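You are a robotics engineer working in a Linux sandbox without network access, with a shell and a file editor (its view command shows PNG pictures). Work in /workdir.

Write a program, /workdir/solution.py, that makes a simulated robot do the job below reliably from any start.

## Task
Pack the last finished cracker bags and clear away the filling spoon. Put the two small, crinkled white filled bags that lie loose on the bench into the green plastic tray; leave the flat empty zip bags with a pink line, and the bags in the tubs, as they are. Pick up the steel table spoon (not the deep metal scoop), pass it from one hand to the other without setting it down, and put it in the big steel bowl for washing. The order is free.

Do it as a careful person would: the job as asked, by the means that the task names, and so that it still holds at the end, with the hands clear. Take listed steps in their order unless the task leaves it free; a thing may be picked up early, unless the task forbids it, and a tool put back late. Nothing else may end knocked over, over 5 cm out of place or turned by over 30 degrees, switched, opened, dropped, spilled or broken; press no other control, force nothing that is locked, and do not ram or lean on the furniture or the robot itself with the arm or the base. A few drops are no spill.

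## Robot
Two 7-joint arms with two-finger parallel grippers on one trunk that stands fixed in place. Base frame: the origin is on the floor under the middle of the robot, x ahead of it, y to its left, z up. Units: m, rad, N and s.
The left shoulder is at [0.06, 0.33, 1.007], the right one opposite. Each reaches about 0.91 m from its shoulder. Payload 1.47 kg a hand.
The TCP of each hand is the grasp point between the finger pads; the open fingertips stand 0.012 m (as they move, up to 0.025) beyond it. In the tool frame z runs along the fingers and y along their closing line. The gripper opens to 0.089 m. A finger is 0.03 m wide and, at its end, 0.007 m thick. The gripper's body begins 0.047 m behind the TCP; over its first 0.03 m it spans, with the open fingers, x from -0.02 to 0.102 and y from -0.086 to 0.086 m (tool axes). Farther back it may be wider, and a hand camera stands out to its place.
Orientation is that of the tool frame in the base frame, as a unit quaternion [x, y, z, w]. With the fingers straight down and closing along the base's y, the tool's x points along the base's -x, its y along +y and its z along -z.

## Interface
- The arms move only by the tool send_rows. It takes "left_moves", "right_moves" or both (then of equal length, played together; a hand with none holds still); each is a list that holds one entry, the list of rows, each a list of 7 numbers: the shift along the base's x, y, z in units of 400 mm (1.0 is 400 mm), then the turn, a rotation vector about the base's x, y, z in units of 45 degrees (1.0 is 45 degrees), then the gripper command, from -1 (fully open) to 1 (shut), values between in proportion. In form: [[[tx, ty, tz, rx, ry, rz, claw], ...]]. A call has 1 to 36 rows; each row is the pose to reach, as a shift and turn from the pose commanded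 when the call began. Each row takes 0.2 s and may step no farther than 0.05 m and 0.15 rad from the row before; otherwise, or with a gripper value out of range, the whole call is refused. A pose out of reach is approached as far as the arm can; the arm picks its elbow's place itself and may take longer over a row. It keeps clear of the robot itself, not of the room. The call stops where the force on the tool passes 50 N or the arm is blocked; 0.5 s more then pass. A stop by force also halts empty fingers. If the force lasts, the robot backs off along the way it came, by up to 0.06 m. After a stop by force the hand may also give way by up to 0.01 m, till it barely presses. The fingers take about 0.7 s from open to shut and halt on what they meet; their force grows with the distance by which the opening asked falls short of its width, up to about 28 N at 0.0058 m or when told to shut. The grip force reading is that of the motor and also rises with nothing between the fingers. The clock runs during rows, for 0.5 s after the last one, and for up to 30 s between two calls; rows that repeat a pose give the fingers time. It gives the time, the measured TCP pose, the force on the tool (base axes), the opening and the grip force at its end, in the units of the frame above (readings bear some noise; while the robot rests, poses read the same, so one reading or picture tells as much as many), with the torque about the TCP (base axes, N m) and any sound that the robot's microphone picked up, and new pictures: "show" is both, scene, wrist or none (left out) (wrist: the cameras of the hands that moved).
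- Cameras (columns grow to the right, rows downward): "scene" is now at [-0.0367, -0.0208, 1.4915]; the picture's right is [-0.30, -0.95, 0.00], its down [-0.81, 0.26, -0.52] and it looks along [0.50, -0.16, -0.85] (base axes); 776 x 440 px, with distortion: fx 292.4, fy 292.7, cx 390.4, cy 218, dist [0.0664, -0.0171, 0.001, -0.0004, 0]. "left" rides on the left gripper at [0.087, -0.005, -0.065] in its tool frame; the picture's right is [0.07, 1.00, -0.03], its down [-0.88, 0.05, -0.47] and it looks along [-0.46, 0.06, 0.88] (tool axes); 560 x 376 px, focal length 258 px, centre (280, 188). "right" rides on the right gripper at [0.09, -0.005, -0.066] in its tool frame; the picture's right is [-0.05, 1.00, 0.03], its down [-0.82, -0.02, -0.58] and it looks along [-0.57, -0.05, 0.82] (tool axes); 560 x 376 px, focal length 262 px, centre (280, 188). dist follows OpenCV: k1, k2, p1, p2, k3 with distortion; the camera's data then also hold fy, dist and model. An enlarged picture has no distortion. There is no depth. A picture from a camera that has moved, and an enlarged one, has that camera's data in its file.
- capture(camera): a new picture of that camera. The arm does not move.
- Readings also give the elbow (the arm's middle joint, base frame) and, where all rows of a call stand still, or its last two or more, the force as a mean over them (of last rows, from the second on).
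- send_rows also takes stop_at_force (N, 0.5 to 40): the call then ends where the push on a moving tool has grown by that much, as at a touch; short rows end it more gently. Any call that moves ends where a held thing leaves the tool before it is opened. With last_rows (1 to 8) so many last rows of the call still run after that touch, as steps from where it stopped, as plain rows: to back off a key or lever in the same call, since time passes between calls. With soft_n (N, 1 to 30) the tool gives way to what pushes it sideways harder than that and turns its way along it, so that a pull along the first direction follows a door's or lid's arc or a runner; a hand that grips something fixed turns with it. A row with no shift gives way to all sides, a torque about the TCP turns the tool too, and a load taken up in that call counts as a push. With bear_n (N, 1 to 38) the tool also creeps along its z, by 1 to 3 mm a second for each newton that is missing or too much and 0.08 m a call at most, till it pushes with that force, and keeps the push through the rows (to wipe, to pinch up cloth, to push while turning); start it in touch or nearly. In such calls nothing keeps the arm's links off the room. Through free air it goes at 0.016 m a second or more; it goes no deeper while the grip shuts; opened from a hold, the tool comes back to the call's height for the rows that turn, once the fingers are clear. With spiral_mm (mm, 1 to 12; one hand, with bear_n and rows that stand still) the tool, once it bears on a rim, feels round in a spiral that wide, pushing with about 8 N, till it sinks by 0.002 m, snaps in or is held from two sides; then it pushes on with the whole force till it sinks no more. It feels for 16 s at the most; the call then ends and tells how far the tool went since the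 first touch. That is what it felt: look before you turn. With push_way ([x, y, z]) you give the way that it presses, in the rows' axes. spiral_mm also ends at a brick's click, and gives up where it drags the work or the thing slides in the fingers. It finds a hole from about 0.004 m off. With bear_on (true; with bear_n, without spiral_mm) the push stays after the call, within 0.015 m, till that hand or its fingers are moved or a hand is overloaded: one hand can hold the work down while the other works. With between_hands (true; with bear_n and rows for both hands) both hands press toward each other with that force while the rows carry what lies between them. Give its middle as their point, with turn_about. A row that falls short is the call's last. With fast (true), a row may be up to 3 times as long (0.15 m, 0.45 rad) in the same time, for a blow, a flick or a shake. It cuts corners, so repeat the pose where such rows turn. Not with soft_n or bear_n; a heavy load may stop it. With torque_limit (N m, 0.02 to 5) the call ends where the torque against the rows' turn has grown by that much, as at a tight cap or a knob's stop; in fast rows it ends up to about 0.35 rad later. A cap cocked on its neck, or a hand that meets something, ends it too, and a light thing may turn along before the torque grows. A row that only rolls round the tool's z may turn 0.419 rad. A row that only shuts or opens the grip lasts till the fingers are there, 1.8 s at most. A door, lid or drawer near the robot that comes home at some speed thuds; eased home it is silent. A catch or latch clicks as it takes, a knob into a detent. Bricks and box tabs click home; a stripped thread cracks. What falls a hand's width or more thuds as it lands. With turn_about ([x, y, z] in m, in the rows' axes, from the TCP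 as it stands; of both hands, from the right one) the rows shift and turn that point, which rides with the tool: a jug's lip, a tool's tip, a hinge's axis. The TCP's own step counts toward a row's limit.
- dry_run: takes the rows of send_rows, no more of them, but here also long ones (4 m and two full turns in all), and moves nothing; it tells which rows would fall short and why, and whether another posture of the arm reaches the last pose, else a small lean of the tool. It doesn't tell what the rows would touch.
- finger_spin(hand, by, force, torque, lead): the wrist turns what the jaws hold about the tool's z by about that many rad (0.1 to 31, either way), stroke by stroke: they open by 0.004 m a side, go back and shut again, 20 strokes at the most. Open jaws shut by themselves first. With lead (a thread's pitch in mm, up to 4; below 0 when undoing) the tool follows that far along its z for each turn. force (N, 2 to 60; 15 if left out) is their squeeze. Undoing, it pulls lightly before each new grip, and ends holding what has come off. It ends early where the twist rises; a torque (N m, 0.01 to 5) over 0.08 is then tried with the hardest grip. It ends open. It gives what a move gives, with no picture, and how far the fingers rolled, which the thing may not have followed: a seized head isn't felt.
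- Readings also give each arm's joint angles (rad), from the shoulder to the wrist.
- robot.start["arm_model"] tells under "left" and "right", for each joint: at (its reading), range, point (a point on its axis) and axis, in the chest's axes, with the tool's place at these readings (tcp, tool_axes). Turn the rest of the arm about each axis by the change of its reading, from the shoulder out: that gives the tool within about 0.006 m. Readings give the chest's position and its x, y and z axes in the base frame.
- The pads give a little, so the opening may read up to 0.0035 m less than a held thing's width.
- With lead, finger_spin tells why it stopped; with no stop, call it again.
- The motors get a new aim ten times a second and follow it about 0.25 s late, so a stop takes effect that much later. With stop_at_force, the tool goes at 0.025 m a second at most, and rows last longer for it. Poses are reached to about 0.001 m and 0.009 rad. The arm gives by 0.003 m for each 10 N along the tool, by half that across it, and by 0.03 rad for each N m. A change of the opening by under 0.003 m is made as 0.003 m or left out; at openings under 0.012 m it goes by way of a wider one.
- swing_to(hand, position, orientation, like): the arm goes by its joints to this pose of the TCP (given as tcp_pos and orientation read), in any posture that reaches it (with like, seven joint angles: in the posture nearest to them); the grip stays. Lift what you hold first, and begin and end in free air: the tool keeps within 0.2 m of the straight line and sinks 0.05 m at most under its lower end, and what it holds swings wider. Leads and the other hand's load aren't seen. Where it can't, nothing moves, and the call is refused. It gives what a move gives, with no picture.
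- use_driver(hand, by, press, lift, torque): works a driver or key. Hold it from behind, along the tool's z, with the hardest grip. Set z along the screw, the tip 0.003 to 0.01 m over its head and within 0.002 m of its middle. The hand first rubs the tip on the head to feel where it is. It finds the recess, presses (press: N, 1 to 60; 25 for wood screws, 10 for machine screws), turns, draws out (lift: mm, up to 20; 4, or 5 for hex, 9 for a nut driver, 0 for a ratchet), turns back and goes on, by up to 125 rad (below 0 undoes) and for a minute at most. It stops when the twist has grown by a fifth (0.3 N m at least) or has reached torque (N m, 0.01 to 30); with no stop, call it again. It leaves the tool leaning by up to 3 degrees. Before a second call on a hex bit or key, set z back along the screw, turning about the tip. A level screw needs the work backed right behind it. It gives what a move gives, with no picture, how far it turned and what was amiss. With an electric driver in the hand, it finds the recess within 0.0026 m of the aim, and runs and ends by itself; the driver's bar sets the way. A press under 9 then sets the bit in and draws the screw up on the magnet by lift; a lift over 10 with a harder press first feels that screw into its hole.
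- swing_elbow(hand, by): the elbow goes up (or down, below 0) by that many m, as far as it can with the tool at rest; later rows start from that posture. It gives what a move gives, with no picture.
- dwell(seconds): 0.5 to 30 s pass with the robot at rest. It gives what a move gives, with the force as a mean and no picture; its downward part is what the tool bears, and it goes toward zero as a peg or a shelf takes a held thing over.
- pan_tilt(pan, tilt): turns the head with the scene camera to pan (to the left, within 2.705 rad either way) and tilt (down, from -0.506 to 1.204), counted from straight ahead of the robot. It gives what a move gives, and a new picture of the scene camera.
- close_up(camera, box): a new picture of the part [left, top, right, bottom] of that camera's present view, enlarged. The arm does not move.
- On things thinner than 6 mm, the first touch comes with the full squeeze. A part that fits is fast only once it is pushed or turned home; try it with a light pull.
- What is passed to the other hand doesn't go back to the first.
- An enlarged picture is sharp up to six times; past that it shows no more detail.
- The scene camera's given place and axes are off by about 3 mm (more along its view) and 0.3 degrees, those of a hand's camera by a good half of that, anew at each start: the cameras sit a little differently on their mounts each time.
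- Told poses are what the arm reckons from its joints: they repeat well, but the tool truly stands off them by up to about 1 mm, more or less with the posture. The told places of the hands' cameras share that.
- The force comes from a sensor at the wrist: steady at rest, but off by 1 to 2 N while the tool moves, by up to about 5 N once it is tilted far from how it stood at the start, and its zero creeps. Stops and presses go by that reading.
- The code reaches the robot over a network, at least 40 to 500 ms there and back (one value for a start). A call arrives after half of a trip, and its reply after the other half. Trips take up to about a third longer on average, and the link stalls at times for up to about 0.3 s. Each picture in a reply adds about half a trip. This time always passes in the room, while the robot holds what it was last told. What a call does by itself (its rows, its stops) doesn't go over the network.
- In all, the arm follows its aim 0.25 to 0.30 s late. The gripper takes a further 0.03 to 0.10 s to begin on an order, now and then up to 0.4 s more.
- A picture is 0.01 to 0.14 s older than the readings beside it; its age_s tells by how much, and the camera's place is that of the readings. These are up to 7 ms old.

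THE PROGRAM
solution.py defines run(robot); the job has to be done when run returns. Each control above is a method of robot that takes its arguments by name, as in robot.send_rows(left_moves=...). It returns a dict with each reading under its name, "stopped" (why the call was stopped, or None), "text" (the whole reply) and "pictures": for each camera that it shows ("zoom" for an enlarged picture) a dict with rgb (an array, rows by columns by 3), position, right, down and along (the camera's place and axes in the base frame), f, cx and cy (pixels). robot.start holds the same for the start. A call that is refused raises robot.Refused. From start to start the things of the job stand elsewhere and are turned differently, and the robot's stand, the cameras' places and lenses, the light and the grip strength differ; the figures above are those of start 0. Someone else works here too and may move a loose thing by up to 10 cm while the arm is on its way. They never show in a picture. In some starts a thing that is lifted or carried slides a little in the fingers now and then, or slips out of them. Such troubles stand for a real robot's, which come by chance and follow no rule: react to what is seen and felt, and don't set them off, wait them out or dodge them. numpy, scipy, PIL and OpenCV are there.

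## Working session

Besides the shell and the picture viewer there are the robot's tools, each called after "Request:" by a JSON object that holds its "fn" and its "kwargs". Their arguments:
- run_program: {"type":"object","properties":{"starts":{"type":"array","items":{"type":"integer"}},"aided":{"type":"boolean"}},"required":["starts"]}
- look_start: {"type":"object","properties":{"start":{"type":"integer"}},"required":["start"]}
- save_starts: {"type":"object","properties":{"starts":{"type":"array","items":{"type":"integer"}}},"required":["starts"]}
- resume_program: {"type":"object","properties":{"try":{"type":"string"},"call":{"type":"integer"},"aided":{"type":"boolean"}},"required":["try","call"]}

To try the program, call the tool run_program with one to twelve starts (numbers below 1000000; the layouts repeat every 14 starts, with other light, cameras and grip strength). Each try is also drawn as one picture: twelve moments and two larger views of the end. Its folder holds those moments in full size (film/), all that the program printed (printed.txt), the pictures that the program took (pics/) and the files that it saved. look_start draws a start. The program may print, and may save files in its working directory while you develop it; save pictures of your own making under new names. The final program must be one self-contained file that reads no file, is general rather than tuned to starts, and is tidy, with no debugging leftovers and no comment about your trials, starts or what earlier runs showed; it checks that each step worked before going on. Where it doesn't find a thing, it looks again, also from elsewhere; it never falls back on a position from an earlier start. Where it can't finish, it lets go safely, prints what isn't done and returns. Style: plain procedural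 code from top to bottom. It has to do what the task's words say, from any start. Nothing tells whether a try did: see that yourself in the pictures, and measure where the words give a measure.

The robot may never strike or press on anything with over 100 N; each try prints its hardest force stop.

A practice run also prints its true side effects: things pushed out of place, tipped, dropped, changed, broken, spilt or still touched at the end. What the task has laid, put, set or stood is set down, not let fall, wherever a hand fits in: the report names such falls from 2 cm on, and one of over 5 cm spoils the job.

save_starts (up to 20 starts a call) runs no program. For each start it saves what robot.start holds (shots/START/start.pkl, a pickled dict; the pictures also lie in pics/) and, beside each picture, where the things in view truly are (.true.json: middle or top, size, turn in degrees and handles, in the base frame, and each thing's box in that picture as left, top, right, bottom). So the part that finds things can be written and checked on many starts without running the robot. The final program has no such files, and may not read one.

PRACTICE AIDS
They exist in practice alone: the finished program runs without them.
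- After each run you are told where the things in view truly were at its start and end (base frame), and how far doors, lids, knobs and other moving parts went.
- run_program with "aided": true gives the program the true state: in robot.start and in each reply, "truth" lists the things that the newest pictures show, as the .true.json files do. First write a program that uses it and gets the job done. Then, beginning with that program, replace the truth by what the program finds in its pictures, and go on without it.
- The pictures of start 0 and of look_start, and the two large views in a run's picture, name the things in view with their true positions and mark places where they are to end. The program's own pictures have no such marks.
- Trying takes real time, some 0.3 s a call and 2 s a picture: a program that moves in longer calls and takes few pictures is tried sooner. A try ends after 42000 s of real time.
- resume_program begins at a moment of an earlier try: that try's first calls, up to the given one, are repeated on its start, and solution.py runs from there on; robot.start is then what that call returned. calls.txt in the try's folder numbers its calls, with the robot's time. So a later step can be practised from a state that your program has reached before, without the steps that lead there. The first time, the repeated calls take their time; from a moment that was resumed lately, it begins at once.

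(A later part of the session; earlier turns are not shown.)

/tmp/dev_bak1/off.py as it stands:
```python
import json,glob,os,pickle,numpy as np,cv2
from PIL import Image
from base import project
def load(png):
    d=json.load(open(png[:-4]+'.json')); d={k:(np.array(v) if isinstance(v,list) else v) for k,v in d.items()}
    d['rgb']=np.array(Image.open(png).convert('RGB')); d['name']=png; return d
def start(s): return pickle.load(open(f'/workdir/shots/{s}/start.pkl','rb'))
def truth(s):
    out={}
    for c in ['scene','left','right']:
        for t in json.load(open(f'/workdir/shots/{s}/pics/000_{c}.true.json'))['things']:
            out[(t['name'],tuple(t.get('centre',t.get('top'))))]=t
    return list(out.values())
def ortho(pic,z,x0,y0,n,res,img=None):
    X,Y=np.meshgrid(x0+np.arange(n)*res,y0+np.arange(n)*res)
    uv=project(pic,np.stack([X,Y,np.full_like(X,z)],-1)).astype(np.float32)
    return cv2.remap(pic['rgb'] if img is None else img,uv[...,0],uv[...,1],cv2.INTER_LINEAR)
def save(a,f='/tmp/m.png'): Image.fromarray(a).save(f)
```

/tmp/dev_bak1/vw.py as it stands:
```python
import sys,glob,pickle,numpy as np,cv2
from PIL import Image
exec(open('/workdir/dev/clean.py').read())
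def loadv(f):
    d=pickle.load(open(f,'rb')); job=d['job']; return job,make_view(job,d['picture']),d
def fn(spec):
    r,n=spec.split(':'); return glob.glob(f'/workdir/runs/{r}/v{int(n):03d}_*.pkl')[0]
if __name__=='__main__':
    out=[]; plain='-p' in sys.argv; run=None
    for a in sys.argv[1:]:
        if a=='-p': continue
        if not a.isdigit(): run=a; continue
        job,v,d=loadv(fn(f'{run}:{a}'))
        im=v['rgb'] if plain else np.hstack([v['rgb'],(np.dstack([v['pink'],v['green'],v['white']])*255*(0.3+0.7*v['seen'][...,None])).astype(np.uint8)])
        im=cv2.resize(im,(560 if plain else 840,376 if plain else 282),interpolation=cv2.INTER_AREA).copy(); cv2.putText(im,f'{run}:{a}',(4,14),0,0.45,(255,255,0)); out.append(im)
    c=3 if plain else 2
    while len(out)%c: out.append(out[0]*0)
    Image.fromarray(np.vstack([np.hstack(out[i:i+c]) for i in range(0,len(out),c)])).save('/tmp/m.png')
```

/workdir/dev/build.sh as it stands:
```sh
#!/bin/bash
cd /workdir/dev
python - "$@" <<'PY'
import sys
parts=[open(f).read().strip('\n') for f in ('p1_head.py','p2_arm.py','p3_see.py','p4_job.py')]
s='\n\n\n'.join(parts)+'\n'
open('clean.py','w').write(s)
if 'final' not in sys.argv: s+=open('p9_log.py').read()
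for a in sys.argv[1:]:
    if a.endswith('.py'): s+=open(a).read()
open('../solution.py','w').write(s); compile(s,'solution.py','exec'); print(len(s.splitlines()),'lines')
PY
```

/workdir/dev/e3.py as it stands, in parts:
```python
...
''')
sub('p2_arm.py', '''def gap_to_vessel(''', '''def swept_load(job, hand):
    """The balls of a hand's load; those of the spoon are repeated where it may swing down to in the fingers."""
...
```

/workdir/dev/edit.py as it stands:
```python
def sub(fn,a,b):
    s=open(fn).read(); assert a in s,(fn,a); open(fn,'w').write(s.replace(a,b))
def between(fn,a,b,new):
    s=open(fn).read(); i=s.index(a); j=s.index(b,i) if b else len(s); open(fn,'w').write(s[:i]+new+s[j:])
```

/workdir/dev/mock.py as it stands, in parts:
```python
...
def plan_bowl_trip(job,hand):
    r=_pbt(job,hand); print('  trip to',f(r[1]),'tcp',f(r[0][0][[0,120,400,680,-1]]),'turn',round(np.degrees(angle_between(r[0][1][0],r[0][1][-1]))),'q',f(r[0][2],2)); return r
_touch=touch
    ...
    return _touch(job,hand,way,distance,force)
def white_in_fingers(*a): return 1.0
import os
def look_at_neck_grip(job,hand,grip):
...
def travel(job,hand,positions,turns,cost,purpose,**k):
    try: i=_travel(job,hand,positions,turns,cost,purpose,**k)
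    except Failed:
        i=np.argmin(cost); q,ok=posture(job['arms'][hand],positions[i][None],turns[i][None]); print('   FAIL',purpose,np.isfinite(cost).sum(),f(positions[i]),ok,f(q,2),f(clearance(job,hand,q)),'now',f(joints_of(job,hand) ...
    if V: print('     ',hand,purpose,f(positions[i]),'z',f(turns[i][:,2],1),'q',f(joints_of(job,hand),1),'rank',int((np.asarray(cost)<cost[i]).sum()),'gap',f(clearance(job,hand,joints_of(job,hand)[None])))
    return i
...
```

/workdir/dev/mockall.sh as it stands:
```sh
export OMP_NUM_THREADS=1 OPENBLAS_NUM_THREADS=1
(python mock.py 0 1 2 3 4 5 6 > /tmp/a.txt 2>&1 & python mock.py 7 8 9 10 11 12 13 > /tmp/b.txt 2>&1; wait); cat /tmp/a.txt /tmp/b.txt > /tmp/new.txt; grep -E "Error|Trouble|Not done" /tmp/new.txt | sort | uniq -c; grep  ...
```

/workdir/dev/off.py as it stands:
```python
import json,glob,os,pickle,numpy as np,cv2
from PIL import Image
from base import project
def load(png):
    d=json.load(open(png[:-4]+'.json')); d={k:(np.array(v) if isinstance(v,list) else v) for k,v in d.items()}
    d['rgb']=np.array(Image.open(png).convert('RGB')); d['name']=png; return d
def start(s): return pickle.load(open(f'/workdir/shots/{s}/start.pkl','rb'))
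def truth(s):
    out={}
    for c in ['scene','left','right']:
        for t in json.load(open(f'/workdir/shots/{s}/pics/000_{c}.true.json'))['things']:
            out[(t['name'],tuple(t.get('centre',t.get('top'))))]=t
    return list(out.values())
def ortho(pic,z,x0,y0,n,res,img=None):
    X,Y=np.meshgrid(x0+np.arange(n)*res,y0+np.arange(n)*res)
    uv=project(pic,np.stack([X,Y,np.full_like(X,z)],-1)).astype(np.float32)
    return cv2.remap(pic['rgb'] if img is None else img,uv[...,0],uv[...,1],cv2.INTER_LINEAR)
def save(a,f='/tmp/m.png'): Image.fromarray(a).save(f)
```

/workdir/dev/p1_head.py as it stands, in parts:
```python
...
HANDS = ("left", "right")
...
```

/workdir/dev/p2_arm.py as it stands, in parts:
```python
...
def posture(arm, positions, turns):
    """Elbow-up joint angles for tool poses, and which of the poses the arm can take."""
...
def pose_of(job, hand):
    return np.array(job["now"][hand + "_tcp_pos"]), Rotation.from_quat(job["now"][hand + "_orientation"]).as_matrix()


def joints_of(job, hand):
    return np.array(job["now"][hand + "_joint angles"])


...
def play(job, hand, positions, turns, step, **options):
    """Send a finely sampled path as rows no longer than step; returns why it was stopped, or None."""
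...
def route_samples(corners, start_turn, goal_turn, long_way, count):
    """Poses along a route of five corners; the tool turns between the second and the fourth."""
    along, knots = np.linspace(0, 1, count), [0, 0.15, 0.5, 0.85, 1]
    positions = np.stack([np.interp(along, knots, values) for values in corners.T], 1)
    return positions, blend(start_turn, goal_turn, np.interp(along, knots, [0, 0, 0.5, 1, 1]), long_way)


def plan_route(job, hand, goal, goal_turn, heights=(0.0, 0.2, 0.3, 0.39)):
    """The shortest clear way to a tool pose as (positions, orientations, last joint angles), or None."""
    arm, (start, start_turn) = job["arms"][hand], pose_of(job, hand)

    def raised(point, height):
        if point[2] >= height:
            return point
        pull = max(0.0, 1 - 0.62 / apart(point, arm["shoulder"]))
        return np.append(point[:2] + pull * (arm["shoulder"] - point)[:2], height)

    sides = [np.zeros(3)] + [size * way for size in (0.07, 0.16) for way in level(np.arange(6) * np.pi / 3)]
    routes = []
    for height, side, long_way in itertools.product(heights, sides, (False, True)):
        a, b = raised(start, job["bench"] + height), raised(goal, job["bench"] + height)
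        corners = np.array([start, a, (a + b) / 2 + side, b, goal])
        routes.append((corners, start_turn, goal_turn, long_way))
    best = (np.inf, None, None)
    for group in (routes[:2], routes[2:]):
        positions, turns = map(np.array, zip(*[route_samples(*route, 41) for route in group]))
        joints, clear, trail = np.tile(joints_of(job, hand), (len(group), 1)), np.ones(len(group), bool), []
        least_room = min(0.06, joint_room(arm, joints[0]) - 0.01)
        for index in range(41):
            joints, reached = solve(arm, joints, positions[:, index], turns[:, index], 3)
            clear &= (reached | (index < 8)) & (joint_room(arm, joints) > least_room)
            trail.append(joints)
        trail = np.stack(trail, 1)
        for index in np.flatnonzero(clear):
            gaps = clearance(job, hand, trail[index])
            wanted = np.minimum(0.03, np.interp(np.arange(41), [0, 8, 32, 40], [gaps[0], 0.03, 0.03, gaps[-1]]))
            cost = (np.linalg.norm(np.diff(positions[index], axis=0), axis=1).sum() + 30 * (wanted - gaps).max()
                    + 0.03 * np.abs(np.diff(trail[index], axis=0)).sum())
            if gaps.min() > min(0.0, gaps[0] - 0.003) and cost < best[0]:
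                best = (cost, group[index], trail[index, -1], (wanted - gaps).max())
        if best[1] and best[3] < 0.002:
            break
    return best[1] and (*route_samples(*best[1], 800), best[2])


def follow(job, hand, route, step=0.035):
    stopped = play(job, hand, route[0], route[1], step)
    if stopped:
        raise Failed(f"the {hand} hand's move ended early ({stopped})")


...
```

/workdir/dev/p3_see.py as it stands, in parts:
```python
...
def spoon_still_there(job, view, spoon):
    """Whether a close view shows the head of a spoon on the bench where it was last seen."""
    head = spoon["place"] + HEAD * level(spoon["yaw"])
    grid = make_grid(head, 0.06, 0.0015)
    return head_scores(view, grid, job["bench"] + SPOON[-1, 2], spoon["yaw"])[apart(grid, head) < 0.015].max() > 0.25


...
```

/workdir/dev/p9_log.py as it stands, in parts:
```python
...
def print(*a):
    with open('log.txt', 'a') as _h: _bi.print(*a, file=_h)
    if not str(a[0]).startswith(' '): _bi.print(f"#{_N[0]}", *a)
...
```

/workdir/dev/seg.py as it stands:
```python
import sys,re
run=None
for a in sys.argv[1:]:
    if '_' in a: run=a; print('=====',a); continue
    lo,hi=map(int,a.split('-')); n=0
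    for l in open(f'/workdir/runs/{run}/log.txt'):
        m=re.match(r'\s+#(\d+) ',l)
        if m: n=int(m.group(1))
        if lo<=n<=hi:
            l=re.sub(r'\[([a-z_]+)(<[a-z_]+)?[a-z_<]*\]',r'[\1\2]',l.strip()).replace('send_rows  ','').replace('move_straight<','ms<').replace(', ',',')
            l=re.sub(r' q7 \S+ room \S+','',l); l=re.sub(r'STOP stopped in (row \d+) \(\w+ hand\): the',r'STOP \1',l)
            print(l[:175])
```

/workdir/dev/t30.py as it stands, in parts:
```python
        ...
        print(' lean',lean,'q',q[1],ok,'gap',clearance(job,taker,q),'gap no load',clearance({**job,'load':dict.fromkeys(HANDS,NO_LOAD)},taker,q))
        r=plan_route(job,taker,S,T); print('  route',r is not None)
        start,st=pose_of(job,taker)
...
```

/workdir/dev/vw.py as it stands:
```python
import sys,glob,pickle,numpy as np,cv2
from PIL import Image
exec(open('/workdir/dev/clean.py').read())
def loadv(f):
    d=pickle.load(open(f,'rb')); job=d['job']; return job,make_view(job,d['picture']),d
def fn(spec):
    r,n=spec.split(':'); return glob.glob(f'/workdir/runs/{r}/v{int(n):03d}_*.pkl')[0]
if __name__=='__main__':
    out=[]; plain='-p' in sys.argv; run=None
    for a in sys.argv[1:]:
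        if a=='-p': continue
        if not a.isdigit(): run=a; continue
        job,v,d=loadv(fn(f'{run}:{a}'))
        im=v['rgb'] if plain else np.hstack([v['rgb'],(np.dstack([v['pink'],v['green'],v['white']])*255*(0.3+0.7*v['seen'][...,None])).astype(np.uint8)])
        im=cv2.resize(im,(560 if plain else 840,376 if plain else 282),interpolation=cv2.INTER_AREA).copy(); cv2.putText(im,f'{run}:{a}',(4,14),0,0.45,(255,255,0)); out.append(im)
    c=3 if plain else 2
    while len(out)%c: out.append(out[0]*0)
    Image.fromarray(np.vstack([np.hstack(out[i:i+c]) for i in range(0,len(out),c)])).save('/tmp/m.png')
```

```bash
cd /workdir/dev && python3 seg.py 038_start140009 74-112 | cut -c1-190; grep -h swing_to ../runs/038_start140009/log.txt | sed 's/swing_to .*\] \(left\|right\) like/\1/' | cut -c1-260; python3 seg.py 038_start140012 68-80 | cut -c1-190;  python3 seg.py 038_start140017 75-88 | grep -v travel | cut -c1-190
```

```text
===== 038_start140009
#74 t=178.2 [set_grip<pick_spoon] R rows 2 p[0.402,-0.1958,0.7373] w0.0072 g28.0 F[0.0,-0.2,0.2] gap 0.028
#75 t=178.2 capture right [look<look_at_neck_grip]
fit_spoon_in_fingers (0.2s): (0.76,'sag',0,'pinch',[0.008,0.0,0.013])
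#76 t=180.5 [ms<lift] R rows 6 p[0.4019,-0.1961,0.7982] w0.0072 g27.7 F[0.4,0.1,0.0] gap 0.088
#77 t=181.9 [set_grip<hand_over] L rows 2 p[0.3553,0.5363,1.1268] w0.0449 g0.0 F[-0.1,-0.2,0.2] gap 0.120
plan_handover (1.0s): (1043,np.float64(1.97))
#78 t=184.8 [travel<hand_over] R rows 5 p[0.4541,-0.123,0.8029] w0.0072 g27.8 F[0.1,-0.3,-0.4] gap 0.092
#79 t=184.8 capture right [look<look_at_neck_grip]
fit_spoon_in_fingers (0.2s): (0.73,'sag',0,'pinch',[0.008,0.0,0.013])
#80 t=190.8 [travel<hand_over] L rows 20 p[0.3805,-0.0798,0.8699] w0.0449 g0.1 F[-0.1,-0.1,0.2] gap 0.041
#81 t=192.9 swing_to  [untwist<travel] left like [-0.9,-0.8,1.7,2.2,1.0,0.8,2.9] elbow 1.12 -> 1.2118 tcp moved [0.0001,0.0008,0.0006] q [-0.8,-1.2,1.5,2.2,1.3,1.1,2.7] -> [-0
#82 t=196.6 [hand_over<fetch_spoon] L rows 15 p[0.3984,-0.0923,0.8021] w0.0449 g0.1 F[0.0,0.0,0.3] gap 0.012
#83 t=198.1 [set_grip<hand_over] L rows 2 p[0.3986,-0.0916,0.8021] w0.0115 g28.1 F[0.3,0.3,0.3] gap -0.004
#84 t=199.6 [set_grip<let_go] R rows 2 p[0.4539,-0.1232,0.8028] w0.04 g0.2 F[0.2,0.1,0.3] gap -0.020
#85 t=201.4 [ms<hand_over] R rows 6 p[0.469,-0.1325,0.8706] w0.04 g0.1 F[0.3,0.1,0.0] gap 0.057
#86 t=205.2 [travel<park] R rows 15 p[0.3555,-0.5363,1.1272] w0.04 g0.0 F[0.2,0.0,0.0] gap 0.122
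Trouble: the left hand has no clear way to the bowl.
#87 t=216.6 [travel<put_back] L rows 36 p[0.4725,-0.1336,0.8357] w0.0115 g27.7 F[0.0,-0.4,0.1] gap 0.088
#88 t=217.7 [travel<put_back] L rows 2 p[0.4853,-0.1202,0.8364] w0.0115 g28.0 F[-0.4,-0.2,-0.2] gap 0.073
#89 t=218.8 swing_to  [untwist<travel] left like [-2.0,-1.1,2.3,0.8,0.8,1.7,0.1] elbow 1.1059 -> 1.0961 tcp moved [-0.0004,-0.0002,-0.0005] q [-2.1,-1.1,2.5,0.9,0.7,1.7,0.2] -
#90 t=219.7 swing_to  [untwist<travel] left like [-2.0,-1.1,2.3,0.9,0.8,1.7,0.1] elbow 1.0961 -> 1.0961 tcp moved [0.0001,0.0,0.0001] q [-2.0,-1.2,2.3,0.8,0.8,1.8,0.1] -> [-2.
#91 t=227.3 [touch<lower_spoon] L rows 36 p[0.4857,-0.1208,0.74] w0.0115 g28.0 F[-0.1,-0.2,0.5] gap 0.029 STOP row 35 force on the tool changed by as much as was asked; the co
#92 t=228.5 [set_grip<let_go] L rows 2 p[0.4857,-0.1207,0.7399] w0.0413 g0.1 F[-0.1,-0.1,0.0] gap 0.030
#93 t=230.2 [ms<lift] L rows 5 p[0.4856,-0.1202,0.79] w0.0413 g0.1 F[-0.3,-0.3,-0.1] gap 0.073
#94 t=232.3 [travel<park] L rows 26 p[0.4851,-0.119,0.9333] w0.0413 g0.0 F[-0.4,-0.1,0.1] gap 0.070
#95 t=234.8 [travel<look_from_above] L rows 12 p[0.4837,-0.1169,0.9442] w0.0413 g0.0 F[-0.3,-0.2,0.0] gap 0.069
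#96 t=236.0 pan_tilt  [look_with_head<overview]
#97 t=236.0 capture scene [look<look_with_head]
find_loose (2.1s): ('spoon',[([0.447,-0.105],160,0.95)])
#98 t=239.6 [travel<park] L rows 22 p[0.4836,-0.1153,0.9493] w0.0413 g0.0 F[-0.2,-0.1,0.1] gap 0.069
Trouble: the left hand's move ended early (the arm fell short).
#99 t=241.8 [travel<park] L rows 22 p[0.4832,-0.1141,0.9534] w0.0413 g0.1 F[0.0,0.0,-0.2] gap 0.068
#100 t=244.6 pan_tilt  [look_with_head<overview]
#101 t=244.6 capture scene [look<look_with_head]
find_loose (1.9s): ('spoon',[([0.448,-0.106],160,0.95)])
#102 t=248.7 [travel<park] L rows 28 p[0.4829,-0.114,0.9565] w0.0413 g0.1 F[0.0,-0.2,0.1] gap 0.069
Trouble: the left hand's move ended early (the arm fell short).
#103 t=251.9 [travel<look_from_above] L rows 22 p[0.4829,-0.1138,0.9599] w0.0413 g0.0 F[-0.2,-0.1,0.0] gap 0.071
#104 t=253.0 pan_tilt  [look_with_head<overview]
#105 t=253.0 capture scene [look<look_with_head]
find_loose (1.9s): ('spoon',[([0.448,-0.106],160,0.97)])
#106 t=260.5 [travel<park] L rows 21 p[0.3546,0.537,1.1262] w0.0413 g0.1 F[0.0,-0.1,0.0] gap 0.144
#107 t=261.6 swing_to  [untwist<travel] left like [-2.3,0.8,2.3,1.9,-0.6,1.8,1.0] elbow 1.204 -> 1.2351 tcp moved [0.0001,0.0003,-0.0001] q [-2.2,1.0,2.3,1.9,-0.7,1.9,1.2] -> 
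#108 t=262.6 swing_to  [untwist<travel] left like [-2.5,0.7,2.3,1.9,-0.5,1.7,0.9] elbow 1.2351 -> 1.2521 tcp moved [0.0,-0.0007,0.0001] q [-2.3,0.8,2.3,1.9,-0.6,1.8,1.0] -> [-
#109 t=263.6 [set_grip<pick_spoon] R rows 2 p[0.3554,-0.5364,1.1271] w0.04 g0.0 F[0.0,-0.1,0.1] gap 0.122
#110 t=271.0 [travel<aim] R rows 31 p[0.4409,-0.1031,0.8775] w0.04 g0.0 F[-0.2,0.0,0.0] gap 0.088
#111 t=271.0 capture right [look<aim]
find_loose (1.1s): ('spoon',[([0.451,-0.108],159,0.94)])
#112 t=273.7 [travel<aim] R rows 3 p[0.4428,-0.1063,0.7979] w0.04 g0.1 F[-0.4,-0.3,0.0] gap 0.085
  #3 t=17.7 right [0.4, 0.2, 0.0, 1.2, 0.1, 1.2, -0.3] elbow 1.2791 -> 1.2821 tcp moved [0.0001, -0.0001, -0.0004] q [1.0, 0.3, -0.7, 1.2, 0.4, 1.3, -0.4] -> [0.4, 0.2, 0.0, 1.2, 0.1, 1.2, -0.3] dt 1.6
  #9 t=34.5 left [0.1, -0.3, -0.0, 2.1, 0.5, 1.6, -2.1] elbow 1.272 -> 1.2999 tcp moved [-0.0004, -0.0001, 0.0001] q [1.1, -0.6, -0.8, 2.2, 0.1, 1.5, -1.7] -> [0.1, -0.3, -0.0, 2.2, 0.5, 1.6, -2.1] dt 2.0
  #16 t=73.0 right [0.7, -0.0, -0.0, 2.3, -0.0, 0.8, 1.1] elbow 1.301 -> 1.302 tcp moved [-0.0005, -0.0004, 0.0002] q [0.1, -0.0, 0.6, 2.3, 0.0, 0.8, 1.1] -> [0.4, -0.0, 0.3, 2.3, 0.0, 0.8, 1.1] dt 2.4
  #60 t=154.4 right [0.5, 0.8, -0.1, 0.9, -0.7, 1.1, 1.4] elbow 1.1529 -> 1.1682 tcp moved [0.0, -0.0002, -0.0001] q [0.8, 0.9, -0.8, 1.0, -0.1, 1.0, 1.2] -> [0.5, 0.8, -0.2, 0.9, -0.7, 1.1, 1.4] dt 1.6
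  #66 t=166.6 right [0.4, -0.2, 0.0, 2.5, -0.0, 0.8, 0.6] elbow 1.3021 -> 1.305 tcp moved [-0.0001, 0.0003, 0.0004] q [0.9, -0.2, -0.5, 2.5, -0.2, 0.8, 0.8] -> [0.4, -0.2, 0.0, 2.5, 0.0, 0.8, 0.6] dt 1.5
  #81 t=192.9 left [-0.9, -0.8, 1.7, 2.2, 1.0, 0.8, 2.9] elbow 1.12 -> 1.2118 tcp moved [0.0001, 0.0008, 0.0006] q [-0.8, -1.2, 1.5, 2.2, 1.3, 1.1, 2.7] -> [-0.9, -0.8, 1.7, 2.2, 1.0, 0.8, 2.9] dt 2.1
  #89 t=218.8 left [-2.0, -1.1, 2.3, 0.8, 0.8, 1.7, 0.1] elbow 1.1059 -> 1.0961 tcp moved [-0.0004, -0.0002, -0.0005] q [-2.1, -1.1, 2.5, 0.9, 0.7, 1.7, 0.2] -> [-2.0, -1.2, 2.3, 0.8, 0.8, 1.8, 0.1] dt 1.1
  #90 t=219.7 left [-2.0, -1.1, 2.3, 0.9, 0.8, 1.7, 0.1] elbow 1.0961 -> 1.0961 tcp moved [0.0001, 0.0, 0.0001] q [-2.0, -1.2, 2.3, 0.8, 0.8, 1.8, 0.1] -> [-2.0, -1.2, 2.3, 0.8, 0.8, 1.8, 0.1] dt 0.9
  #107 t=261.6 left [-2.3, 0.8, 2.3, 1.9, -0.6, 1.8, 1.0] elbow 1.204 -> 1.2351 tcp moved [0.0001, 0.0003, -0.0001] q [-2.2, 1.0, 2.3, 1.9, -0.7, 1.9, 1.2] -> [-2.3, 0.8, 2.3, 1.9, -0.6, 1.8, 1.0] dt 1.1
  #108 t=262.6 left [-2.5, 0.7, 2.3, 1.9, -0.5, 1.7, 0.9] elbow 1.2351 -> 1.2521 tcp moved [0.0, -0.0007, 0.0001] q [-2.3, 0.8, 2.3, 1.9, -0.6, 1.8, 1.0] -> [-2.5, 0.7, 2.3, 1.9, -0.5, 1.7, 1.0] dt 1.0
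  #126 t=303.2 right [0.3, 0.0, 0.0, 2.6, 0.5, 0.5, 1.4] elbow 1.297 -> 1.298 tcp moved [-0.0001, 0.0, -0.0001] q [1.1, 0.1, -0.8, 2.5, 0.6, 0.6, 1.3] -> [0.3, 0.0, 0.0, 2.6, 0.5, 0.5, 1.4] dt 1.9
  #129 t=310.0 left [-1.5, -0.5, 2.2, 1.9, 0.9, 0.8, 1.8] elbow 1.261 -> 1.2451 tcp moved [0.0, -0.0001, 0.0004] q [-1.8, -0.4, 2.6, 1.9, 0.6, 0.7, 2.0] -> [-1.5, -0.5, 2.2, 1.9, 0.9, 0.8, 1.8] dt 1.3
  #130 t=311.0 left [-1.5, -0.6, 2.2, 1.9, 0.9, 0.9, 1.8] elbow 1.2451 -> 1.24 tcp moved [-0.0005, -0.0004, -0.0001] q [-1.5, -0.5, 2.2, 1.9, 0.9, 0.8, 1.8] -> [-1.5, -0.6, 2.2, 1.9, 0.9, 0.9, 1.8] dt 1.0
  #137 t=331.3 left [-1.7, 0.9, 2.3, 2.4, -0.5, 1.4, 2.3] elbow 1.2157 -> 1.2252 tcp moved [-0.0001, 0.0, 0.0003] q [-1.7, 0.9, 2.3, 2.4, -0.6, 1.5, 2.3] -> [-1.7, 0.9, 2.3, 2.4, -0.6, 1.4, 2.3] dt 0.9
  #138 t=332.3 left [-1.8, 0.8, 2.3, 2.4, -0.5, 1.4, 2.2] elbow 1.2252 -> 1.2309 tcp moved [0.0001, -0.0002, -0.0001] q [-1.7, 0.9, 2.3, 2.4, -0.6, 1.4, 2.3] -> [-1.7, 0.8, 2.3, 2.4, -0.5, 1.4, 2.3] dt 1.0
  #146 t=353.0 left [-2.2, 0.9, 2.3, 1.9, -0.7, 1.9, 1.1] elbow 1.167 -> 1.2161 tcp moved [-0.0002, -0.0003, -0.0002] q [-2.0, 1.1, 2.3, 1.9, -0.8, 2.0, 1.3] -> [-2.2, 0.9, 2.3, 1.9, -0.7, 1.9, 1.1] dt 1.1
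  #147 t=354.1 left [-2.5, 0.7, 2.3, 1.9, -0.5, 1.7, 1.0] elbow 1.2161 -> 1.247 tcp moved [0.0001, -0.0001, 0.0003] q [-2.2, 0.9, 2.3, 1.9, -0.7, 1.9, 1.1] -> [-2.4, 0.7, 2.3, 1.9, -0.5, 1.7, 1.0] dt 1.1
===== 038_start140012
#68 t=188.6 swing_to  [untwist<travel] right like [1.3,-0.5,-0.7,2.6,-0.4,0.9,-2.0] elbow 1.2599 -> 1.289 tcp moved [0.0,-0.0003,0.0005] q [1.6,-0.6,-1.0,2.6,-0.6,1.0,-1.8] ->
#69 t=190.1 swing_to  [untwist<travel] right like [1.0,-0.4,-0.4,2.7,-0.2,0.8,-2.2] elbow 1.289 -> 1.298 tcp moved [0.0003,0.0,0.0] q [1.3,-0.4,-0.7,2.6,-0.4,0.9,-2.0] -> [0.9
#70 t=190.1 capture right [look<aim]
find_loose (1.4s): ('spoon',[([0.345,-0.145],168,1.34)])
#71 t=193.7 [travel<aim] R rows 3 p[0.3375,-0.1442,0.7998] w0.04 g0.0 F[-0.3,0.0,-0.3] gap 0.088
#72 t=193.7 capture right [look<aim]
find_loose (1.2s): ('spoon',[([0.345,-0.145],168,1.37)])
#73 t=196.9 [ms<feel_bench] R rows 3 p[0.3375,-0.1427,0.7692] w0.04 g0.0 F[0.3,0.1,-0.1] gap 0.058
#74 t=200.0 [touch<feel_bench] R rows 20 p[0.3374,-0.1426,0.7428] w0.04 g0.0 F[0.1,-0.2,0.9] gap 0.031 STOP row 11 force on the tool changed by as much as was asked; the comma
lowest_fingertip (0.0s): 0.7185
Trouble: a finger came down on something.
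#75 t=202.0 [back_off<recover] R rows 6 p[0.3363,-0.1435,0.8132] w0.04 g0.0 F[0.2,0.1,-0.2] gap 0.092
#76 t=204.4 [travel<look_from_above] R rows 7 p[0.3806,-0.2014,1.0293] w0.04 g0.0 F[0.1,0.2,0.2] gap 0.181
#77 t=206.3 swing_to  [untwist<travel] right like [0.1,-0.2,-0.0,2.1,0.4,1.6,-2.4] elbow 1.3019 -> 1.3049 tcp moved [0.0,0.0001,-0.0001] q [0.8,-0.2,-0.6,2.1,0.3,1.6,-2.3] -> 
#78 t=206.3 capture right [look<look_from_above]
find_loose (1.8s): ('spoon',[([0.407,-0.105],175,1.25)])
#79 t=209.9 [set_grip<pick_spoon] R rows 2 p[0.3805,-0.2014,1.0293] w0.04 g0.1 F[0.3,0.0,-0.1] gap 0.181
#80 t=213.1 [travel<aim] R rows 7 p[0.3992,-0.1048,0.8801] w0.04 g0.0 F[0.3,0.1,0.0] gap 0.157
===== 038_start140017
#75 t=206.0 capture right [look<aim]
find_loose (1.1s): ('spoon',[([0.351,-0.273],9,1.35)])
#77 t=209.4 capture right [look<aim]
find_loose (1.2s): ('spoon',[([0.351,-0.274],9,1.4)])
#78 t=212.9 [ms<feel_bench] R rows 3 p[0.3595,-0.2737,0.7826] w0.0397 g0.1 F[0.4,0.1,0.7] gap 0.058
#79 t=216.5 [touch<feel_bench] R rows 20 p[0.3596,-0.2729,0.7508] w0.0397 g0.1 F[0.4,-0.4,1.7] gap 0.026 STOP row 13 force on the tool changed by as much as was asked; the com
lowest_fingertip (0.0s): 0.7266
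#80 t=217.6 [ms<feel_bench] R rows 1 p[0.3593,-0.274,0.753] w0.0397 g0.1 F[0.2,-0.1,0.4] gap 0.028
#81 t=217.6 capture right [look<pick_spoon]
Trouble: the spoon is no longer between the fingers.
#82 t=220.5 [back_off<recover] R rows 6 p[0.3592,-0.2741,0.8238] w0.0397 g0.1 F[0.1,0.3,0.2] gap 0.062
#85 t=226.2 capture right [look<look_from_above]
find_loose (2.3s): ('spoon',[([0.31,-0.206],359,0.66)])
#87 t=231.9 capture right [look<look_from_above]
find_loose (1.8s): ('spoon',[([0.313,-0.206],356,1.17)])
#88 t=235.8 [set_grip<pick_spoon] R rows 2 p[0.1861,-0.0124,1.0478] w0.0397 g0.1 F[0.6,-0.4,0.5] gap 0.096
```

```bash
cd /workdir/dev && export OMP_NUM_THREADS=1 OPENBLAS_NUM_THREADS=1 && sed -i "s/print('  route',r is not None)/print('  route',r and r[2],'from',joints_of(job,taker))/" t30.py && python3 t30.py 038_start140009:79; cat > t33.py <<'E'
from vw import *
np.set_printoptions(precision=1,suppress=True,linewidth=200)
for run in sorted(r for a in sys.argv[1:] for r in glob.glob('../runs/'+a)):
    out=[]; last={}
    for f in sorted(glob.glob(run+'/v*.pkl')):
        d=pickle.load(open(f,'rb')); job=d['job']
        for h in HANDS:
            q=joints_of(job,h); p,R=pose_of(job,h); (u,),(ok,)=posture(job['arms'][h],p[None],R[None])
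            dr=round(float(q[2]-u[2]),1)
            if abs(dr)>0.95 and last.get(h)!=dr: out.append(f"{int(f.split('/v')[-1][:3])}{h[0].upper()}{dr}{'*' if abs(q[6]-u[6])>3 else ''}")
            last[h]=dr
    print(run[8:],' '.join(out))
E
python3 t33.py '034*' '038*'
```

```text
038_start140009:79 origin [ 0.442 -0.116  0.781] ypr [-29.902  15.024   0.151] giver q [0.342 0.284 0.059 2.18  0.258 0.853 0.733] posture [[0.368 0.285 0.032 2.176 0.267 0.857 0.728]]
 lean 32 q [ 0.968  0.149 -0.037  2.255 -0.248  0.479 -2.527] [ True  True] gap [0.013 0.042] gap no load [0.028 0.043]
  route [-0.848 -1.178  1.534  2.149  1.329  1.111  2.753] from [-0.827 -0.382  0.162  1.953  0.065  1.567 -0.152]
   h 0.3 False reached True room 0.27 gap min 0.012 34 end q [-0.866 -1.376  1.451  2.142  1.458  1.291  2.725]
   h 0.3 True reached True room 0.39 gap min 0.012 34 end q [ 0.315  0.186  0.621  2.242 -0.46   0.516 -2.376]
   h 0.39 False reached True room 0.24 gap min 0.006 35 end q [-0.877 -1.456  1.416  2.14   1.508  1.366  2.719]
   h 0.39 True reached True room 0.34 gap min 0.006 35 end q [ 0.309  0.187  0.627  2.241 -0.463  0.517 -2.374]
 lean 45 q [ 0.976  0.093 -0.083  2.415 -0.901  0.226 -1.926] [ True  True] gap [0.012 0.034] gap no load [0.026 0.045]
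  route [ 0.157  0.133  0.743  2.391 -1.067  0.303 -1.813] from [-0.827 -0.382  0.162  1.953  0.065  1.567 -0.152]
   h 0.3 False reached True room 0.31 gap min 0.034 40 end q [-0.669 -1.558  1.473  2.349  1.707  1.151  2.699]
   h 0.3 True reached True room 0.48 gap min 0.034 40 end q [ 0.202  0.128  0.697  2.393 -1.055  0.296 -1.821]
   h 0.39 False reached True room 0.3 gap min 0.019 34 end q [-0.682 -1.676  1.437  2.353  1.76   1.258  2.715]
   h 0.39 True reached True room 0.38 gap min 0.019 34 end q [ 0.166  0.132  0.734  2.392 -1.064  0.302 -1.815]
034_start20015 3R-1.9 5R-2.2 9R-2.7 12R-1.8 15R-1.7 17R-1.3 21R-1.1 24R-1.4
034_start31013 
034_start31034 
034_start420001 3R-1.6 79R-1.0 87R-2.7
034_start420020 65R1.1 67R1.5 72R1.8 76R1.5
034_start420022 
034_start420039 
034_start7002 
034_start850009 44R2.4 46R2.5 53R2.4 91R-2.4
034_start850016 65R1.2 67R1.5 72R1.7 76R1.5
034_start850023 
034_start850025 
038_start140003 
038_start140005 
038_start140006 5R-2.0
038_start140008 
038_start140009 97L2.5 111L2.3
038_start140010 
038_start140011 
038_start140012 
038_start140013 
038_start140017 45R1.1
038_start140031 
038_start90009 
```

```bash
cd /workdir/dev && export OMP_NUM_THREADS=1 OPENBLAS_NUM_THREADS=1 && cat t23.py; grep -n "_travel" mock.py; python3 - <<'E'
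from edit import *
sub('mock.py',"    if V: print('     ',hand,purpose","    (u,),_=posture(job['arms'][hand],positions[i][None],turns[i][None]); tw=joints_of(job,hand)-u\n    if np.abs(tw).max()>0.9: print('  TWIST',hand,purpose,f(tw,1))\n    if V: print('     ',hand,purpose")
E
bash mockall.sh > /tmp/o1.txt 2>&1; grep -E "TWIST|Trouble|Error" /tmp/new.txt; cp /tmp/new.txt /tmp/old.txt
python3 - <<'E'
from edit import *
sub('p2_arm.py','''    """The shortest clear way to a tool pose as (positions, orientations, last joint angles), or None."""
    arm, (start, start_turn) = job["arms"][hand], pose_of(job, hand)
''','''    """A short, clear way to a tool pose that leaves the arm untwisted, as positions and orientations, or None."""
    arm, (start, start_turn) = job["arms"][hand], pose_of(job, hand)
    upright, _ = posture(arm, goal[None], goal_turn[None])
''')
sub('p2_arm.py','''+ 0.03 * np.abs(np.diff(trail[index], axis=0)).sum())''','''+ 0.03 * np.abs(np.diff(trail[index], axis=0)).sum()
                    + 0.04 * np.abs(trail[index, -1] - upright).sum())''')
E
grep -n "route\[2\]\|\"trip\"\]\|r\[0\]\[2\]" p*.py mock.py | cut -c1-150
```

```text
from data import *
import re
ims=[]
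H=[dict((int(a),eval(b)) for a,b in re.findall(r'start (\d+).*?handover.*? at (\[.*?\])',open(f).read(),re.S)) for f in sys.argv[1:]]
for s in range(14):
    d=[d for d in start_views(s) if d['cam']=='scene'][0]; v=make_view(d['job'],d['picture']); t=d['job']['tray']
    a,b=np.meshgrid(np.arange(-0.72,0.08,0.004),np.arange(0.5,-0.3,-0.004)); P=t['place']+np.dstack([a,b,0*a])@spin(t['yaw']).T
    im=(cv2.remap(v['rgb'],project(v,P),None,cv2.INTER_LINEAR)*1.5).clip(0,255).astype(np.uint8)
    for h,c in zip(H,((255,0,0),(255,255,0))):
        l=in_tray_frame(t,h[s]); cv2.circle(im,(int((l[0]+0.72)/0.004),int((0.5-l[1])/0.004)),5 if c[1]==0 else 3,c,-1)
    cv2.putText(im,str(s),(2,14),0,0.5,(255,255,0)); ims.append(im)
Image.fromarray(np.vstack([np.hstack(ims[:7]),np.hstack(ims[7:])])).save('/tmp/m.png')
76:_travel=travel
78:    try: i=_travel(job,hand,positions,turns,cost,purpose,**k)
KeyError: 'position'
KeyError: 'position'
KeyError: 'position'
KeyError: 'position'
KeyError: 'position'
KeyError: 'position'
KeyError: 'position'
  TWIST right to a viewpoint [2.1, -0.4, -1.9, -0.0, -0.4, 0.1, 0.2]
  TWIST right to a viewpoint [2.3, -1.1, -2.0, -0.1, -0.7, 0.4, 0.2]
  TWIST right to a viewpoint [2.3, -0.6, -1.9, -0.0, -0.5, 0.0, 0.3]
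  TWIST right to a viewpoint [2.5, -1.4, -2.1, -0.1, -0.9, 0.3, 0.3]
KeyError: 'position'
KeyError: 'position'
KeyError: 'position'
KeyError: 'position'
KeyError: 'position'
KeyError: 'position'
KeyError: 'position'
p4_job.py:474:    bowl["trip"], bowl["place"] = plan_bowl_trip(job, hand)
p4_job.py:475:    follow(job, hand, bowl["trip"], step=0.014)
p4_job.py:483:    if bowl["trip"]:
p4_job.py:484:        reached = np.linalg.norm(bowl["trip"][0] - pose_of(job, hand)[0], axis=1).argmin()
p4_job.py:485:        follow(job, hand, [poses[reached::-1] for poses in bowl["trip"][:2]], step=0.014)
p4_job.py:486:        bowl["trip"] = None
mock.py:46:    r=_pbt(job,hand); print('  trip to',f(r[1]),'tcp',f(r[0][0][[0,120,400,680,-1]]),'turn',round(np.degrees(angle_between(r[0][1][0],r[0][
```

```bash
cd /workdir/dev && export OMP_NUM_THREADS=1 OPENBLAS_NUM_THREADS=1 && python3 - <<'E'
from edit import *
sub('mock.py',",'q',f(r[0][2],2))",")")
sub('mock.py',"def white_in_fingers(*a): return 1.0","def white_in_fingers(*a): return 1.0\ndef spoon_still_there(*a): return True")
E
bash mockall.sh > /tmp/o1.txt 2>&1; echo BEFORE; grep -E "TWIST|Trouble|Error" /tmp/new.txt; grep "min gap" /tmp/new.txt | awk '{printf "%s/%s ",$2,$5}'; echo; cp /tmp/new.txt /tmp/old.txt
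python3 - <<'E'
from edit import *
sub('p2_arm.py',"    best = (np.inf, None, None)\n","    best, lowest, easy = None, np.inf, False\n")
between('p2_arm.py',"            cost = (np.linalg.norm(np.diff(positions[index]","def follow(",'''            squeeze, twist = (wanted - gaps).max(), np.abs(trail[index, -1] - upright).sum()
            length = np.linalg.norm(np.diff(positions[index], axis=0), axis=1).sum()
            cost = length + 30 * squeeze + 0.04 * twist + 0.03 * np.abs(np.diff(trail[index], axis=0)).sum()
            if gaps.min() > min(0.0, gaps[0] - 0.003) and cost < lowest:
                best, lowest, easy = group[index], cost, squeeze < 0.002 and twist < 3
        if easy:
            break
    return best and route_samples(*best, 800)


''')
sub('p2_arm.py',"play(job, hand, route[0], route[1], step)","play(job, hand, *route, step)")
sub('p4_job.py','bowl["trip"][:2]','bowl["trip"]')
E
./build.sh; bash mockall.sh > /tmp/o2.txt 2>&1; echo AFTER; grep -E "TWIST|Trouble|Error" /tmp/new.txt; grep "min gap" /tmp/new.txt | awk '{printf "%s/%s ",$2,$5}'
```

```text
BEFORE
  TWIST left to the spoon [-1.9, -0.8, 1.8, -0.1, 1.0, 0.2, 5.6]
Trouble: the left hand has no clear way to the bowl.
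  TWIST left to set its load down [-2.4, -1.0, 2.3, 0.0, 0.6, -0.0, -0.4]
  TWIST left to the spoon [-2.2, -1.0, 2.0, -0.1, 0.6, 0.3, -0.3]
  TWIST left to the bowl [-1.9, 0.9, 2.2, -0.0, -0.5, 0.0, 0.4]
  TWIST left to its resting place [-1.9, 1.1, 2.3, -0.0, -0.5, 0.2, 0.5]
  TWIST right to a viewpoint [2.1, -0.4, -1.9, -0.0, -0.4, 0.1, 0.2]
  TWIST right to a viewpoint [2.3, -1.1, -2.0, -0.1, -0.7, 0.4, 0.2]
  TWIST right to a viewpoint [2.3, -0.6, -1.9, -0.0, -0.5, 0.0, 0.3]
  TWIST right to a viewpoint [2.5, -1.4, -2.1, -0.1, -0.9, 0.3, 0.3]
  TWIST left to the spoon [-2.1, -0.8, 1.9, -0.0, 0.5, 0.4, -0.2]
  TWIST left to the spoon [-1.8, -0.9, 1.8, -0.1, 1.2, 0.3, 5.4]
Trouble: the left hand has no clear way to the bowl.
  TWIST left to set its load down [-2.8, -2.1, 2.3, -0.0, 0.7, 0.2, -0.3]
  TWIST left to its resting place [-1.9, 1.1, 2.3, -0.0, -0.5, 0.1, 0.5]
  TWIST left to the spoon [-2.2, -0.9, 2.1, -0.1, 0.5, 0.2, -0.3]
  TWIST left to the bowl [-2.0, 1.1, 2.3, -0.0, -0.5, 0.0, 0.5]
  TWIST left to its resting place [-1.9, 1.1, 2.3, -0.0, -0.5, 0.2, 0.5]
882/-0.022 698/-0.022 677/-0.022 624/-0.022 689/-0.022 673/-0.022 619/-0.022 683/-0.022 726/-0.022 855/-0.022 934/-0.022 862/-0.022 745/-0.022 699/-0.022 
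1510 lines
AFTER
  TWIST right to the bag [-2.9, -2.3, 2.4, 0.0, 0.7, -0.0, -0.2]
  TWIST right to the bag [-2.9, -2.3, 2.4, 0.0, 0.7, -0.0, -0.2]
  TWIST right to the bag [-2.9, -2.3, 2.4, 0.0, 0.7, -0.0, -0.2]
  TWIST right to the bag [-2.9, -2.3, 2.4, 0.0, 0.7, -0.0, -0.2]
  TWIST right to the bag [-2.9, -2.3, 2.4, 0.0, 0.7, -0.0, -0.2]
  TWIST right to the bag [-2.9, -2.3, 2.4, 0.0, 0.7, -0.0, -0.2]
  TWIST right to the bag [-2.9, -2.3, 2.4, 0.0, 0.7, -0.0, -0.2]
  TWIST right to the bag [-2.9, -2.3, 2.4, 0.0, 0.7, -0.0, -0.2]
Trouble: the bag does not keep still.
  TWIST right to a viewpoint [-2.8, -1.9, 2.5, 0.1, 0.6, -0.1, -0.2]
  TWIST right to the bag [-2.9, -2.3, 2.4, 0.0, 0.7, -0.0, -0.2]
  TWIST right to the bag [-2.9, -2.3, 2.4, 0.0, 0.7, -0.0, -0.2]
  TWIST right to the bag [-2.9, -2.3, 2.4, 0.0, 0.7, -0.0, -0.2]
  TWIST right to the bag [-2.9, -2.3, 2.4, 0.0, 0.7, -0.0, -0.2]
  TWIST right to the bag [-2.9, -2.3, 2.4, 0.0, 0.7, -0.0, -0.2]
  TWIST right to the bag [-2.9, -2.3, 2.4, 0.0, 0.7, -0.0, -0.2]
  TWIST right to the bag [-2.9, -2.3, 2.4, 0.0, 0.7, -0.0, -0.2]
  TWIST right to the bag [-2.9, -2.3, 2.4, 0.0, 0.7, -0.0, -0.2]
Trouble: the bag does not keep still.
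625/-0.022 701/-0.022 677/-0.022 651/-0.022 689/-0.022 676/-0.022 621/-0.022 683/-0.022 726/-0.022 640/-0.022 932/-0.022 862/-0.022 749/-0.022 997/-0.022 
```

```bash
cd /workdir/dev && export OMP_NUM_THREADS=1 OPENBLAS_NUM_THREADS=1 && python mock.py -v 13 2>&1 | cut -c1-200 | head -60
```

```text
start 13
        swing [-1.0, 0.2, 0.7, 0.0, 0.3, -0.1, -0.3] stray [-0.008, -0.005, 0.016] 0.034
      left to its resting place [0.355, 0.537, 1.127] z [0.0, -0.0, -1.0] q [-0.6, -0.4, 0.0, 2.0, 0.0, 1.6, -0.1] rank 0 gap [0.119]
        swing [-0.5, -0.2, 1.2, 0.1, -1.0, -0.2, 0.3] stray [0.014, -0.025, -0.048] 0.108
      right to a viewpoint [0.768, -0.059, 1.217] z [0.7, 0.2, -0.7] q [0.4, 0.5, -0.0, 1.0, -0.0, 0.9, 0.0] rank 0 gap [0.198]
      right to a viewpoint [0.83, -0.321, 1.04] z [0.7, -0.2, -0.7] q [0.3, 0.6, -0.4, 1.4, -0.2, 0.5, 0.6] rank 0 gap [0.138]
        swing [-0.8, 0.1, 0.6, 0.0, 0.3, -0.0, -0.3] stray [-0.005, 0.004, 0.011] 0.024
      right to its resting place [0.355, -0.536, 1.127] z [-0.0, -0.0, -1.0] q [-0.6, -0.4, 0.0, 2.0, 0.0, 1.6, 0.4] rank 0 gap [0.119]
      left to a viewpoint [0.725, 0.305, 1.062] z [0.5, -0.0, -0.9] q [-0.3, 0.3, 0.4, 1.6, -0.2, 0.7, 0.2] rank 0 gap [0.171]
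        swing [0.6, 0.0, -0.6, 0.0, -0.0, -0.0, 0.0] stray [-0.0, 0.0, 0.001] 0.002
      left to a viewpoint [0.594, 0.129, 1.032] z [0.5, -0.2, -0.9] q [0.4, -0.0, -0.0, 2.1, -0.0, 0.6, 0.0] rank 0 gap [0.194]
      left to its resting place [0.355, 0.537, 1.127] z [0.0, -0.0, -1.0] q [-0.1, -0.4, -0.4, 2.0, -0.2, 1.6, 0.1] rank 0 gap [0.12]
        swing [0.3, -0.1, -0.6, 0.0, 0.6, -0.1, -0.2] stray [-0.008, 0.001, -0.016] 0.039
      right to the bag [0.657, 0.099, 0.881] z [0.3, 0.1, -1.0] q [0.7, 0.9, -0.0, 1.1, -0.1, 0.9, 0.5] rank 0 gap [0.064]
      right to the bag [0.657, 0.099, 0.801] z [0.3, 0.1, -1.0] q [0.7, 1.0, -0.0, 1.2, -0.1, 0.8, 0.5] rank 0 gap [0.057]
  grasp lean 15 gap 0.038 q6 0.7
      right to a viewpoint [0.874, -0.314, 0.894] z [0.5, -0.5, -0.7] q [0.4, 1.1, -0.6, 0.9, -0.2, 0.7, 1.1] rank 0 gap [0.095]
      right to the tray [0.843, -0.367, 0.839] z [0.3, -0.3, -0.9] q [0.1, 1.1, -0.3, 0.8, -0.0, 0.9, 0.7] rank 0 gap [0.06]
  bag right tray local [-0.062, -0.048] yaw 0 lean 24
      right to a viewpoint [0.857, -0.296, 1.011] z [0.5, -0.5, -0.7] q [0.4, 0.9, -0.5, 0.9, -0.2, 0.9, 1.0] rank 0 gap [0.089]
        swing [-1.0, 0.2, 0.7, 0.0, 0.3, -0.1, -0.3] stray [-0.008, 0.006, 0.017] 0.036
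      right to its resting place [0.355, -0.536, 1.127] z [-0.0, -0.0, -1.0] q [-0.6, -0.4, 0.0, 2.0, 0.0, 1.6, 0.4] rank 0 gap [0.119]
      left to a viewpoint [0.594, 0.129, 1.032] z [0.5, -0.2, -0.9] q [0.4, -0.0, -0.0, 2.1, -0.0, 0.6, 0.0] rank 0 gap [0.194]
      left to its resting place [0.355, 0.537, 1.127] z [0.0, -0.0, -1.0] q [-0.0, -0.4, -0.4, 2.0, -0.2, 1.6, 0.1] rank 0 gap [0.12]
  TWIST right to the bag [-2.9, -2.3, 2.4, 0.0, 0.7, -0.0, -0.2]
      right to the bag [0.716, 0.004, 0.882] z [0.3, -0.4, -0.9] q [-2.2, -1.2, 2.3, 0.7, 0.3, 1.3, 1.3] rank 2 gap [0.022]
  TWIST right to the bag [-2.9, -2.3, 2.4, 0.0, 0.7, -0.0, -0.2]
      right to the bag [0.716, 0.004, 0.882] z [0.3, -0.4, -0.9] q [-2.2, -1.2, 2.3, 0.7, 0.3, 1.3, 1.3] rank 1 gap [0.022]
  TWIST right to the bag [-2.9, -2.3, 2.4, 0.0, 0.7, -0.0, -0.2]
      right to the bag [0.716, 0.004, 0.882] z [0.3, -0.4, -0.9] q [-2.2, -1.2, 2.3, 0.7, 0.3, 1.3, 1.3] rank 1 gap [0.022]
  TWIST right to the bag [-2.9, -2.3, 2.4, 0.0, 0.7, -0.0, -0.2]
      right to the bag [0.716, 0.004, 0.882] z [0.3, -0.4, -0.9] q [-2.2, -1.2, 2.3, 0.7, 0.3, 1.3, 1.3] rank 1 gap [0.022]
  TWIST right to the bag [-2.9, -2.3, 2.4, 0.0, 0.7, -0.0, -0.2]
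      right to the bag [0.716, 0.004, 0.882] z [0.3, -0.4, -0.9] q [-2.2, -1.2, 2.3, 0.7, 0.3, 1.3, 1.3] rank 1 gap [0.022]
  TWIST right to the bag [-2.9, -2.3, 2.4, 0.0, 0.7, -0.0, -0.2]
      right to the bag [0.716, 0.004, 0.882] z [0.3, -0.4, -0.9] q [-2.2, -1.2, 2.3, 0.7, 0.3, 1.3, 1.3] rank 1 gap [0.022]
  TWIST right to the bag [-2.9, -2.3, 2.4, 0.0, 0.7, -0.0, -0.2]
      right to the bag [0.716, 0.004, 0.882] z [0.3, -0.4, -0.9] q [-2.2, -1.2, 2.3, 0.7, 0.3, 1.3, 1.3] rank 1 gap [0.022]
  TWIST right to the bag [-2.9, -2.3, 2.4, 0.0, 0.7, -0.0, -0.2]
      right to the bag [0.716, 0.004, 0.882] z [0.3, -0.4, -0.9] q [-2.2, -1.2, 2.3, 0.7, 0.3, 1.3, 1.3] rank 1 gap [0.022]
Trouble: the bag does not keep still.
        swing [-0.0, 0.0, 0.0, 0.0, -0.0, -0.0, 0.0] stray [-0.0, -0.0, -0.0] 0.0
        swing [0.0, 0.1, 0.1, 0.1, -0.1, -0.0, 0.1] stray [-0.003, 0.003, -0.0] 0.005
  TWIST right to a viewpoint [-2.8, -1.9, 2.5, 0.1, 0.6, -0.1, -0.2]
      right to a viewpoint [0.857, -0.296, 1.011] z [0.5, -0.5, -0.7] q [-2.6, -1.0, 2.3, 1.0, 0.0, 0.8, 0.9] rank 0 gap [0.084]
      right to its resting place [0.355, -0.536, 1.127] z [-0.0, -0.0, -1.0] q [-1.0, -0.4, 0.3, 2.0, 0.1, 1.6, 0.3] rank 0 gap [0.12]
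      left to a viewpoint [0.657, 0.031, 1.032] z [0.5, -0.2, -0.9] q [0.4, 0.3, 0.1, 1.7, -0.2, 0.7, 0.2] rank 0 gap [0.108]
      left to its resting place [0.355, 0.537, 1.127] z [0.0, -0.0, -1.0] q [-0.1, -0.4, -0.4, 2.0, -0.2, 1.6, 0.1] rank 0 gap [0.12]
  TWIST right to the bag [-2.9, -2.3, 2.4, 0.0, 0.7, -0.0, -0.2]
      right to the bag [0.716, 0.004, 0.882] z [0.3, -0.4, -0.9] q [-2.2, -1.2, 2.3, 0.7, 0.3, 1.3, 1.3] rank 3 gap [0.022]
  TWIST right to the bag [-2.9, -2.3, 2.4, 0.0, 0.7, -0.0, -0.2]
      right to the bag [0.716, 0.004, 0.882] z [0.3, -0.4, -0.9] q [-2.2, -1.2, 2.3, 0.7, 0.3, 1.3, 1.3] rank 1 gap [0.022]
  TWIST right to the bag [-2.9, -2.3, 2.4, 0.0, 0.7, -0.0, -0.2]
      right to the bag [0.716, 0.004, 0.882] z [0.3, -0.4, -0.9] q [-2.2, -1.2, 2.3, 0.7, 0.3, 1.3, 1.3] rank 1 gap [0.022]
  TWIST right to the bag [-2.9, -2.3, 2.4, 0.0, 0.7, -0.0, -0.2]
      right to the bag [0.716, 0.004, 0.882] z [0.3, -0.4, -0.9] q [-2.2, -1.2, 2.3, 0.7, 0.3, 1.3, 1.3] rank 1 gap [0.022]
  TWIST right to the bag [-2.9, -2.3, 2.4, 0.0, 0.7, -0.0, -0.2]
      right to the bag [0.716, 0.004, 0.882] z [0.3, -0.4, -0.9] q [-2.2, -1.2, 2.3, 0.7, 0.3, 1.3, 1.3] rank 1 gap [0.022]
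  TWIST right to the bag [-2.9, -2.3, 2.4, 0.0, 0.7, -0.0, -0.2]
      right to the bag [0.716, 0.004, 0.882] z [0.3, -0.4, -0.9] q [-2.2, -1.2, 2.3, 0.7, 0.3, 1.3, 1.3] rank 1 gap [0.022]
```

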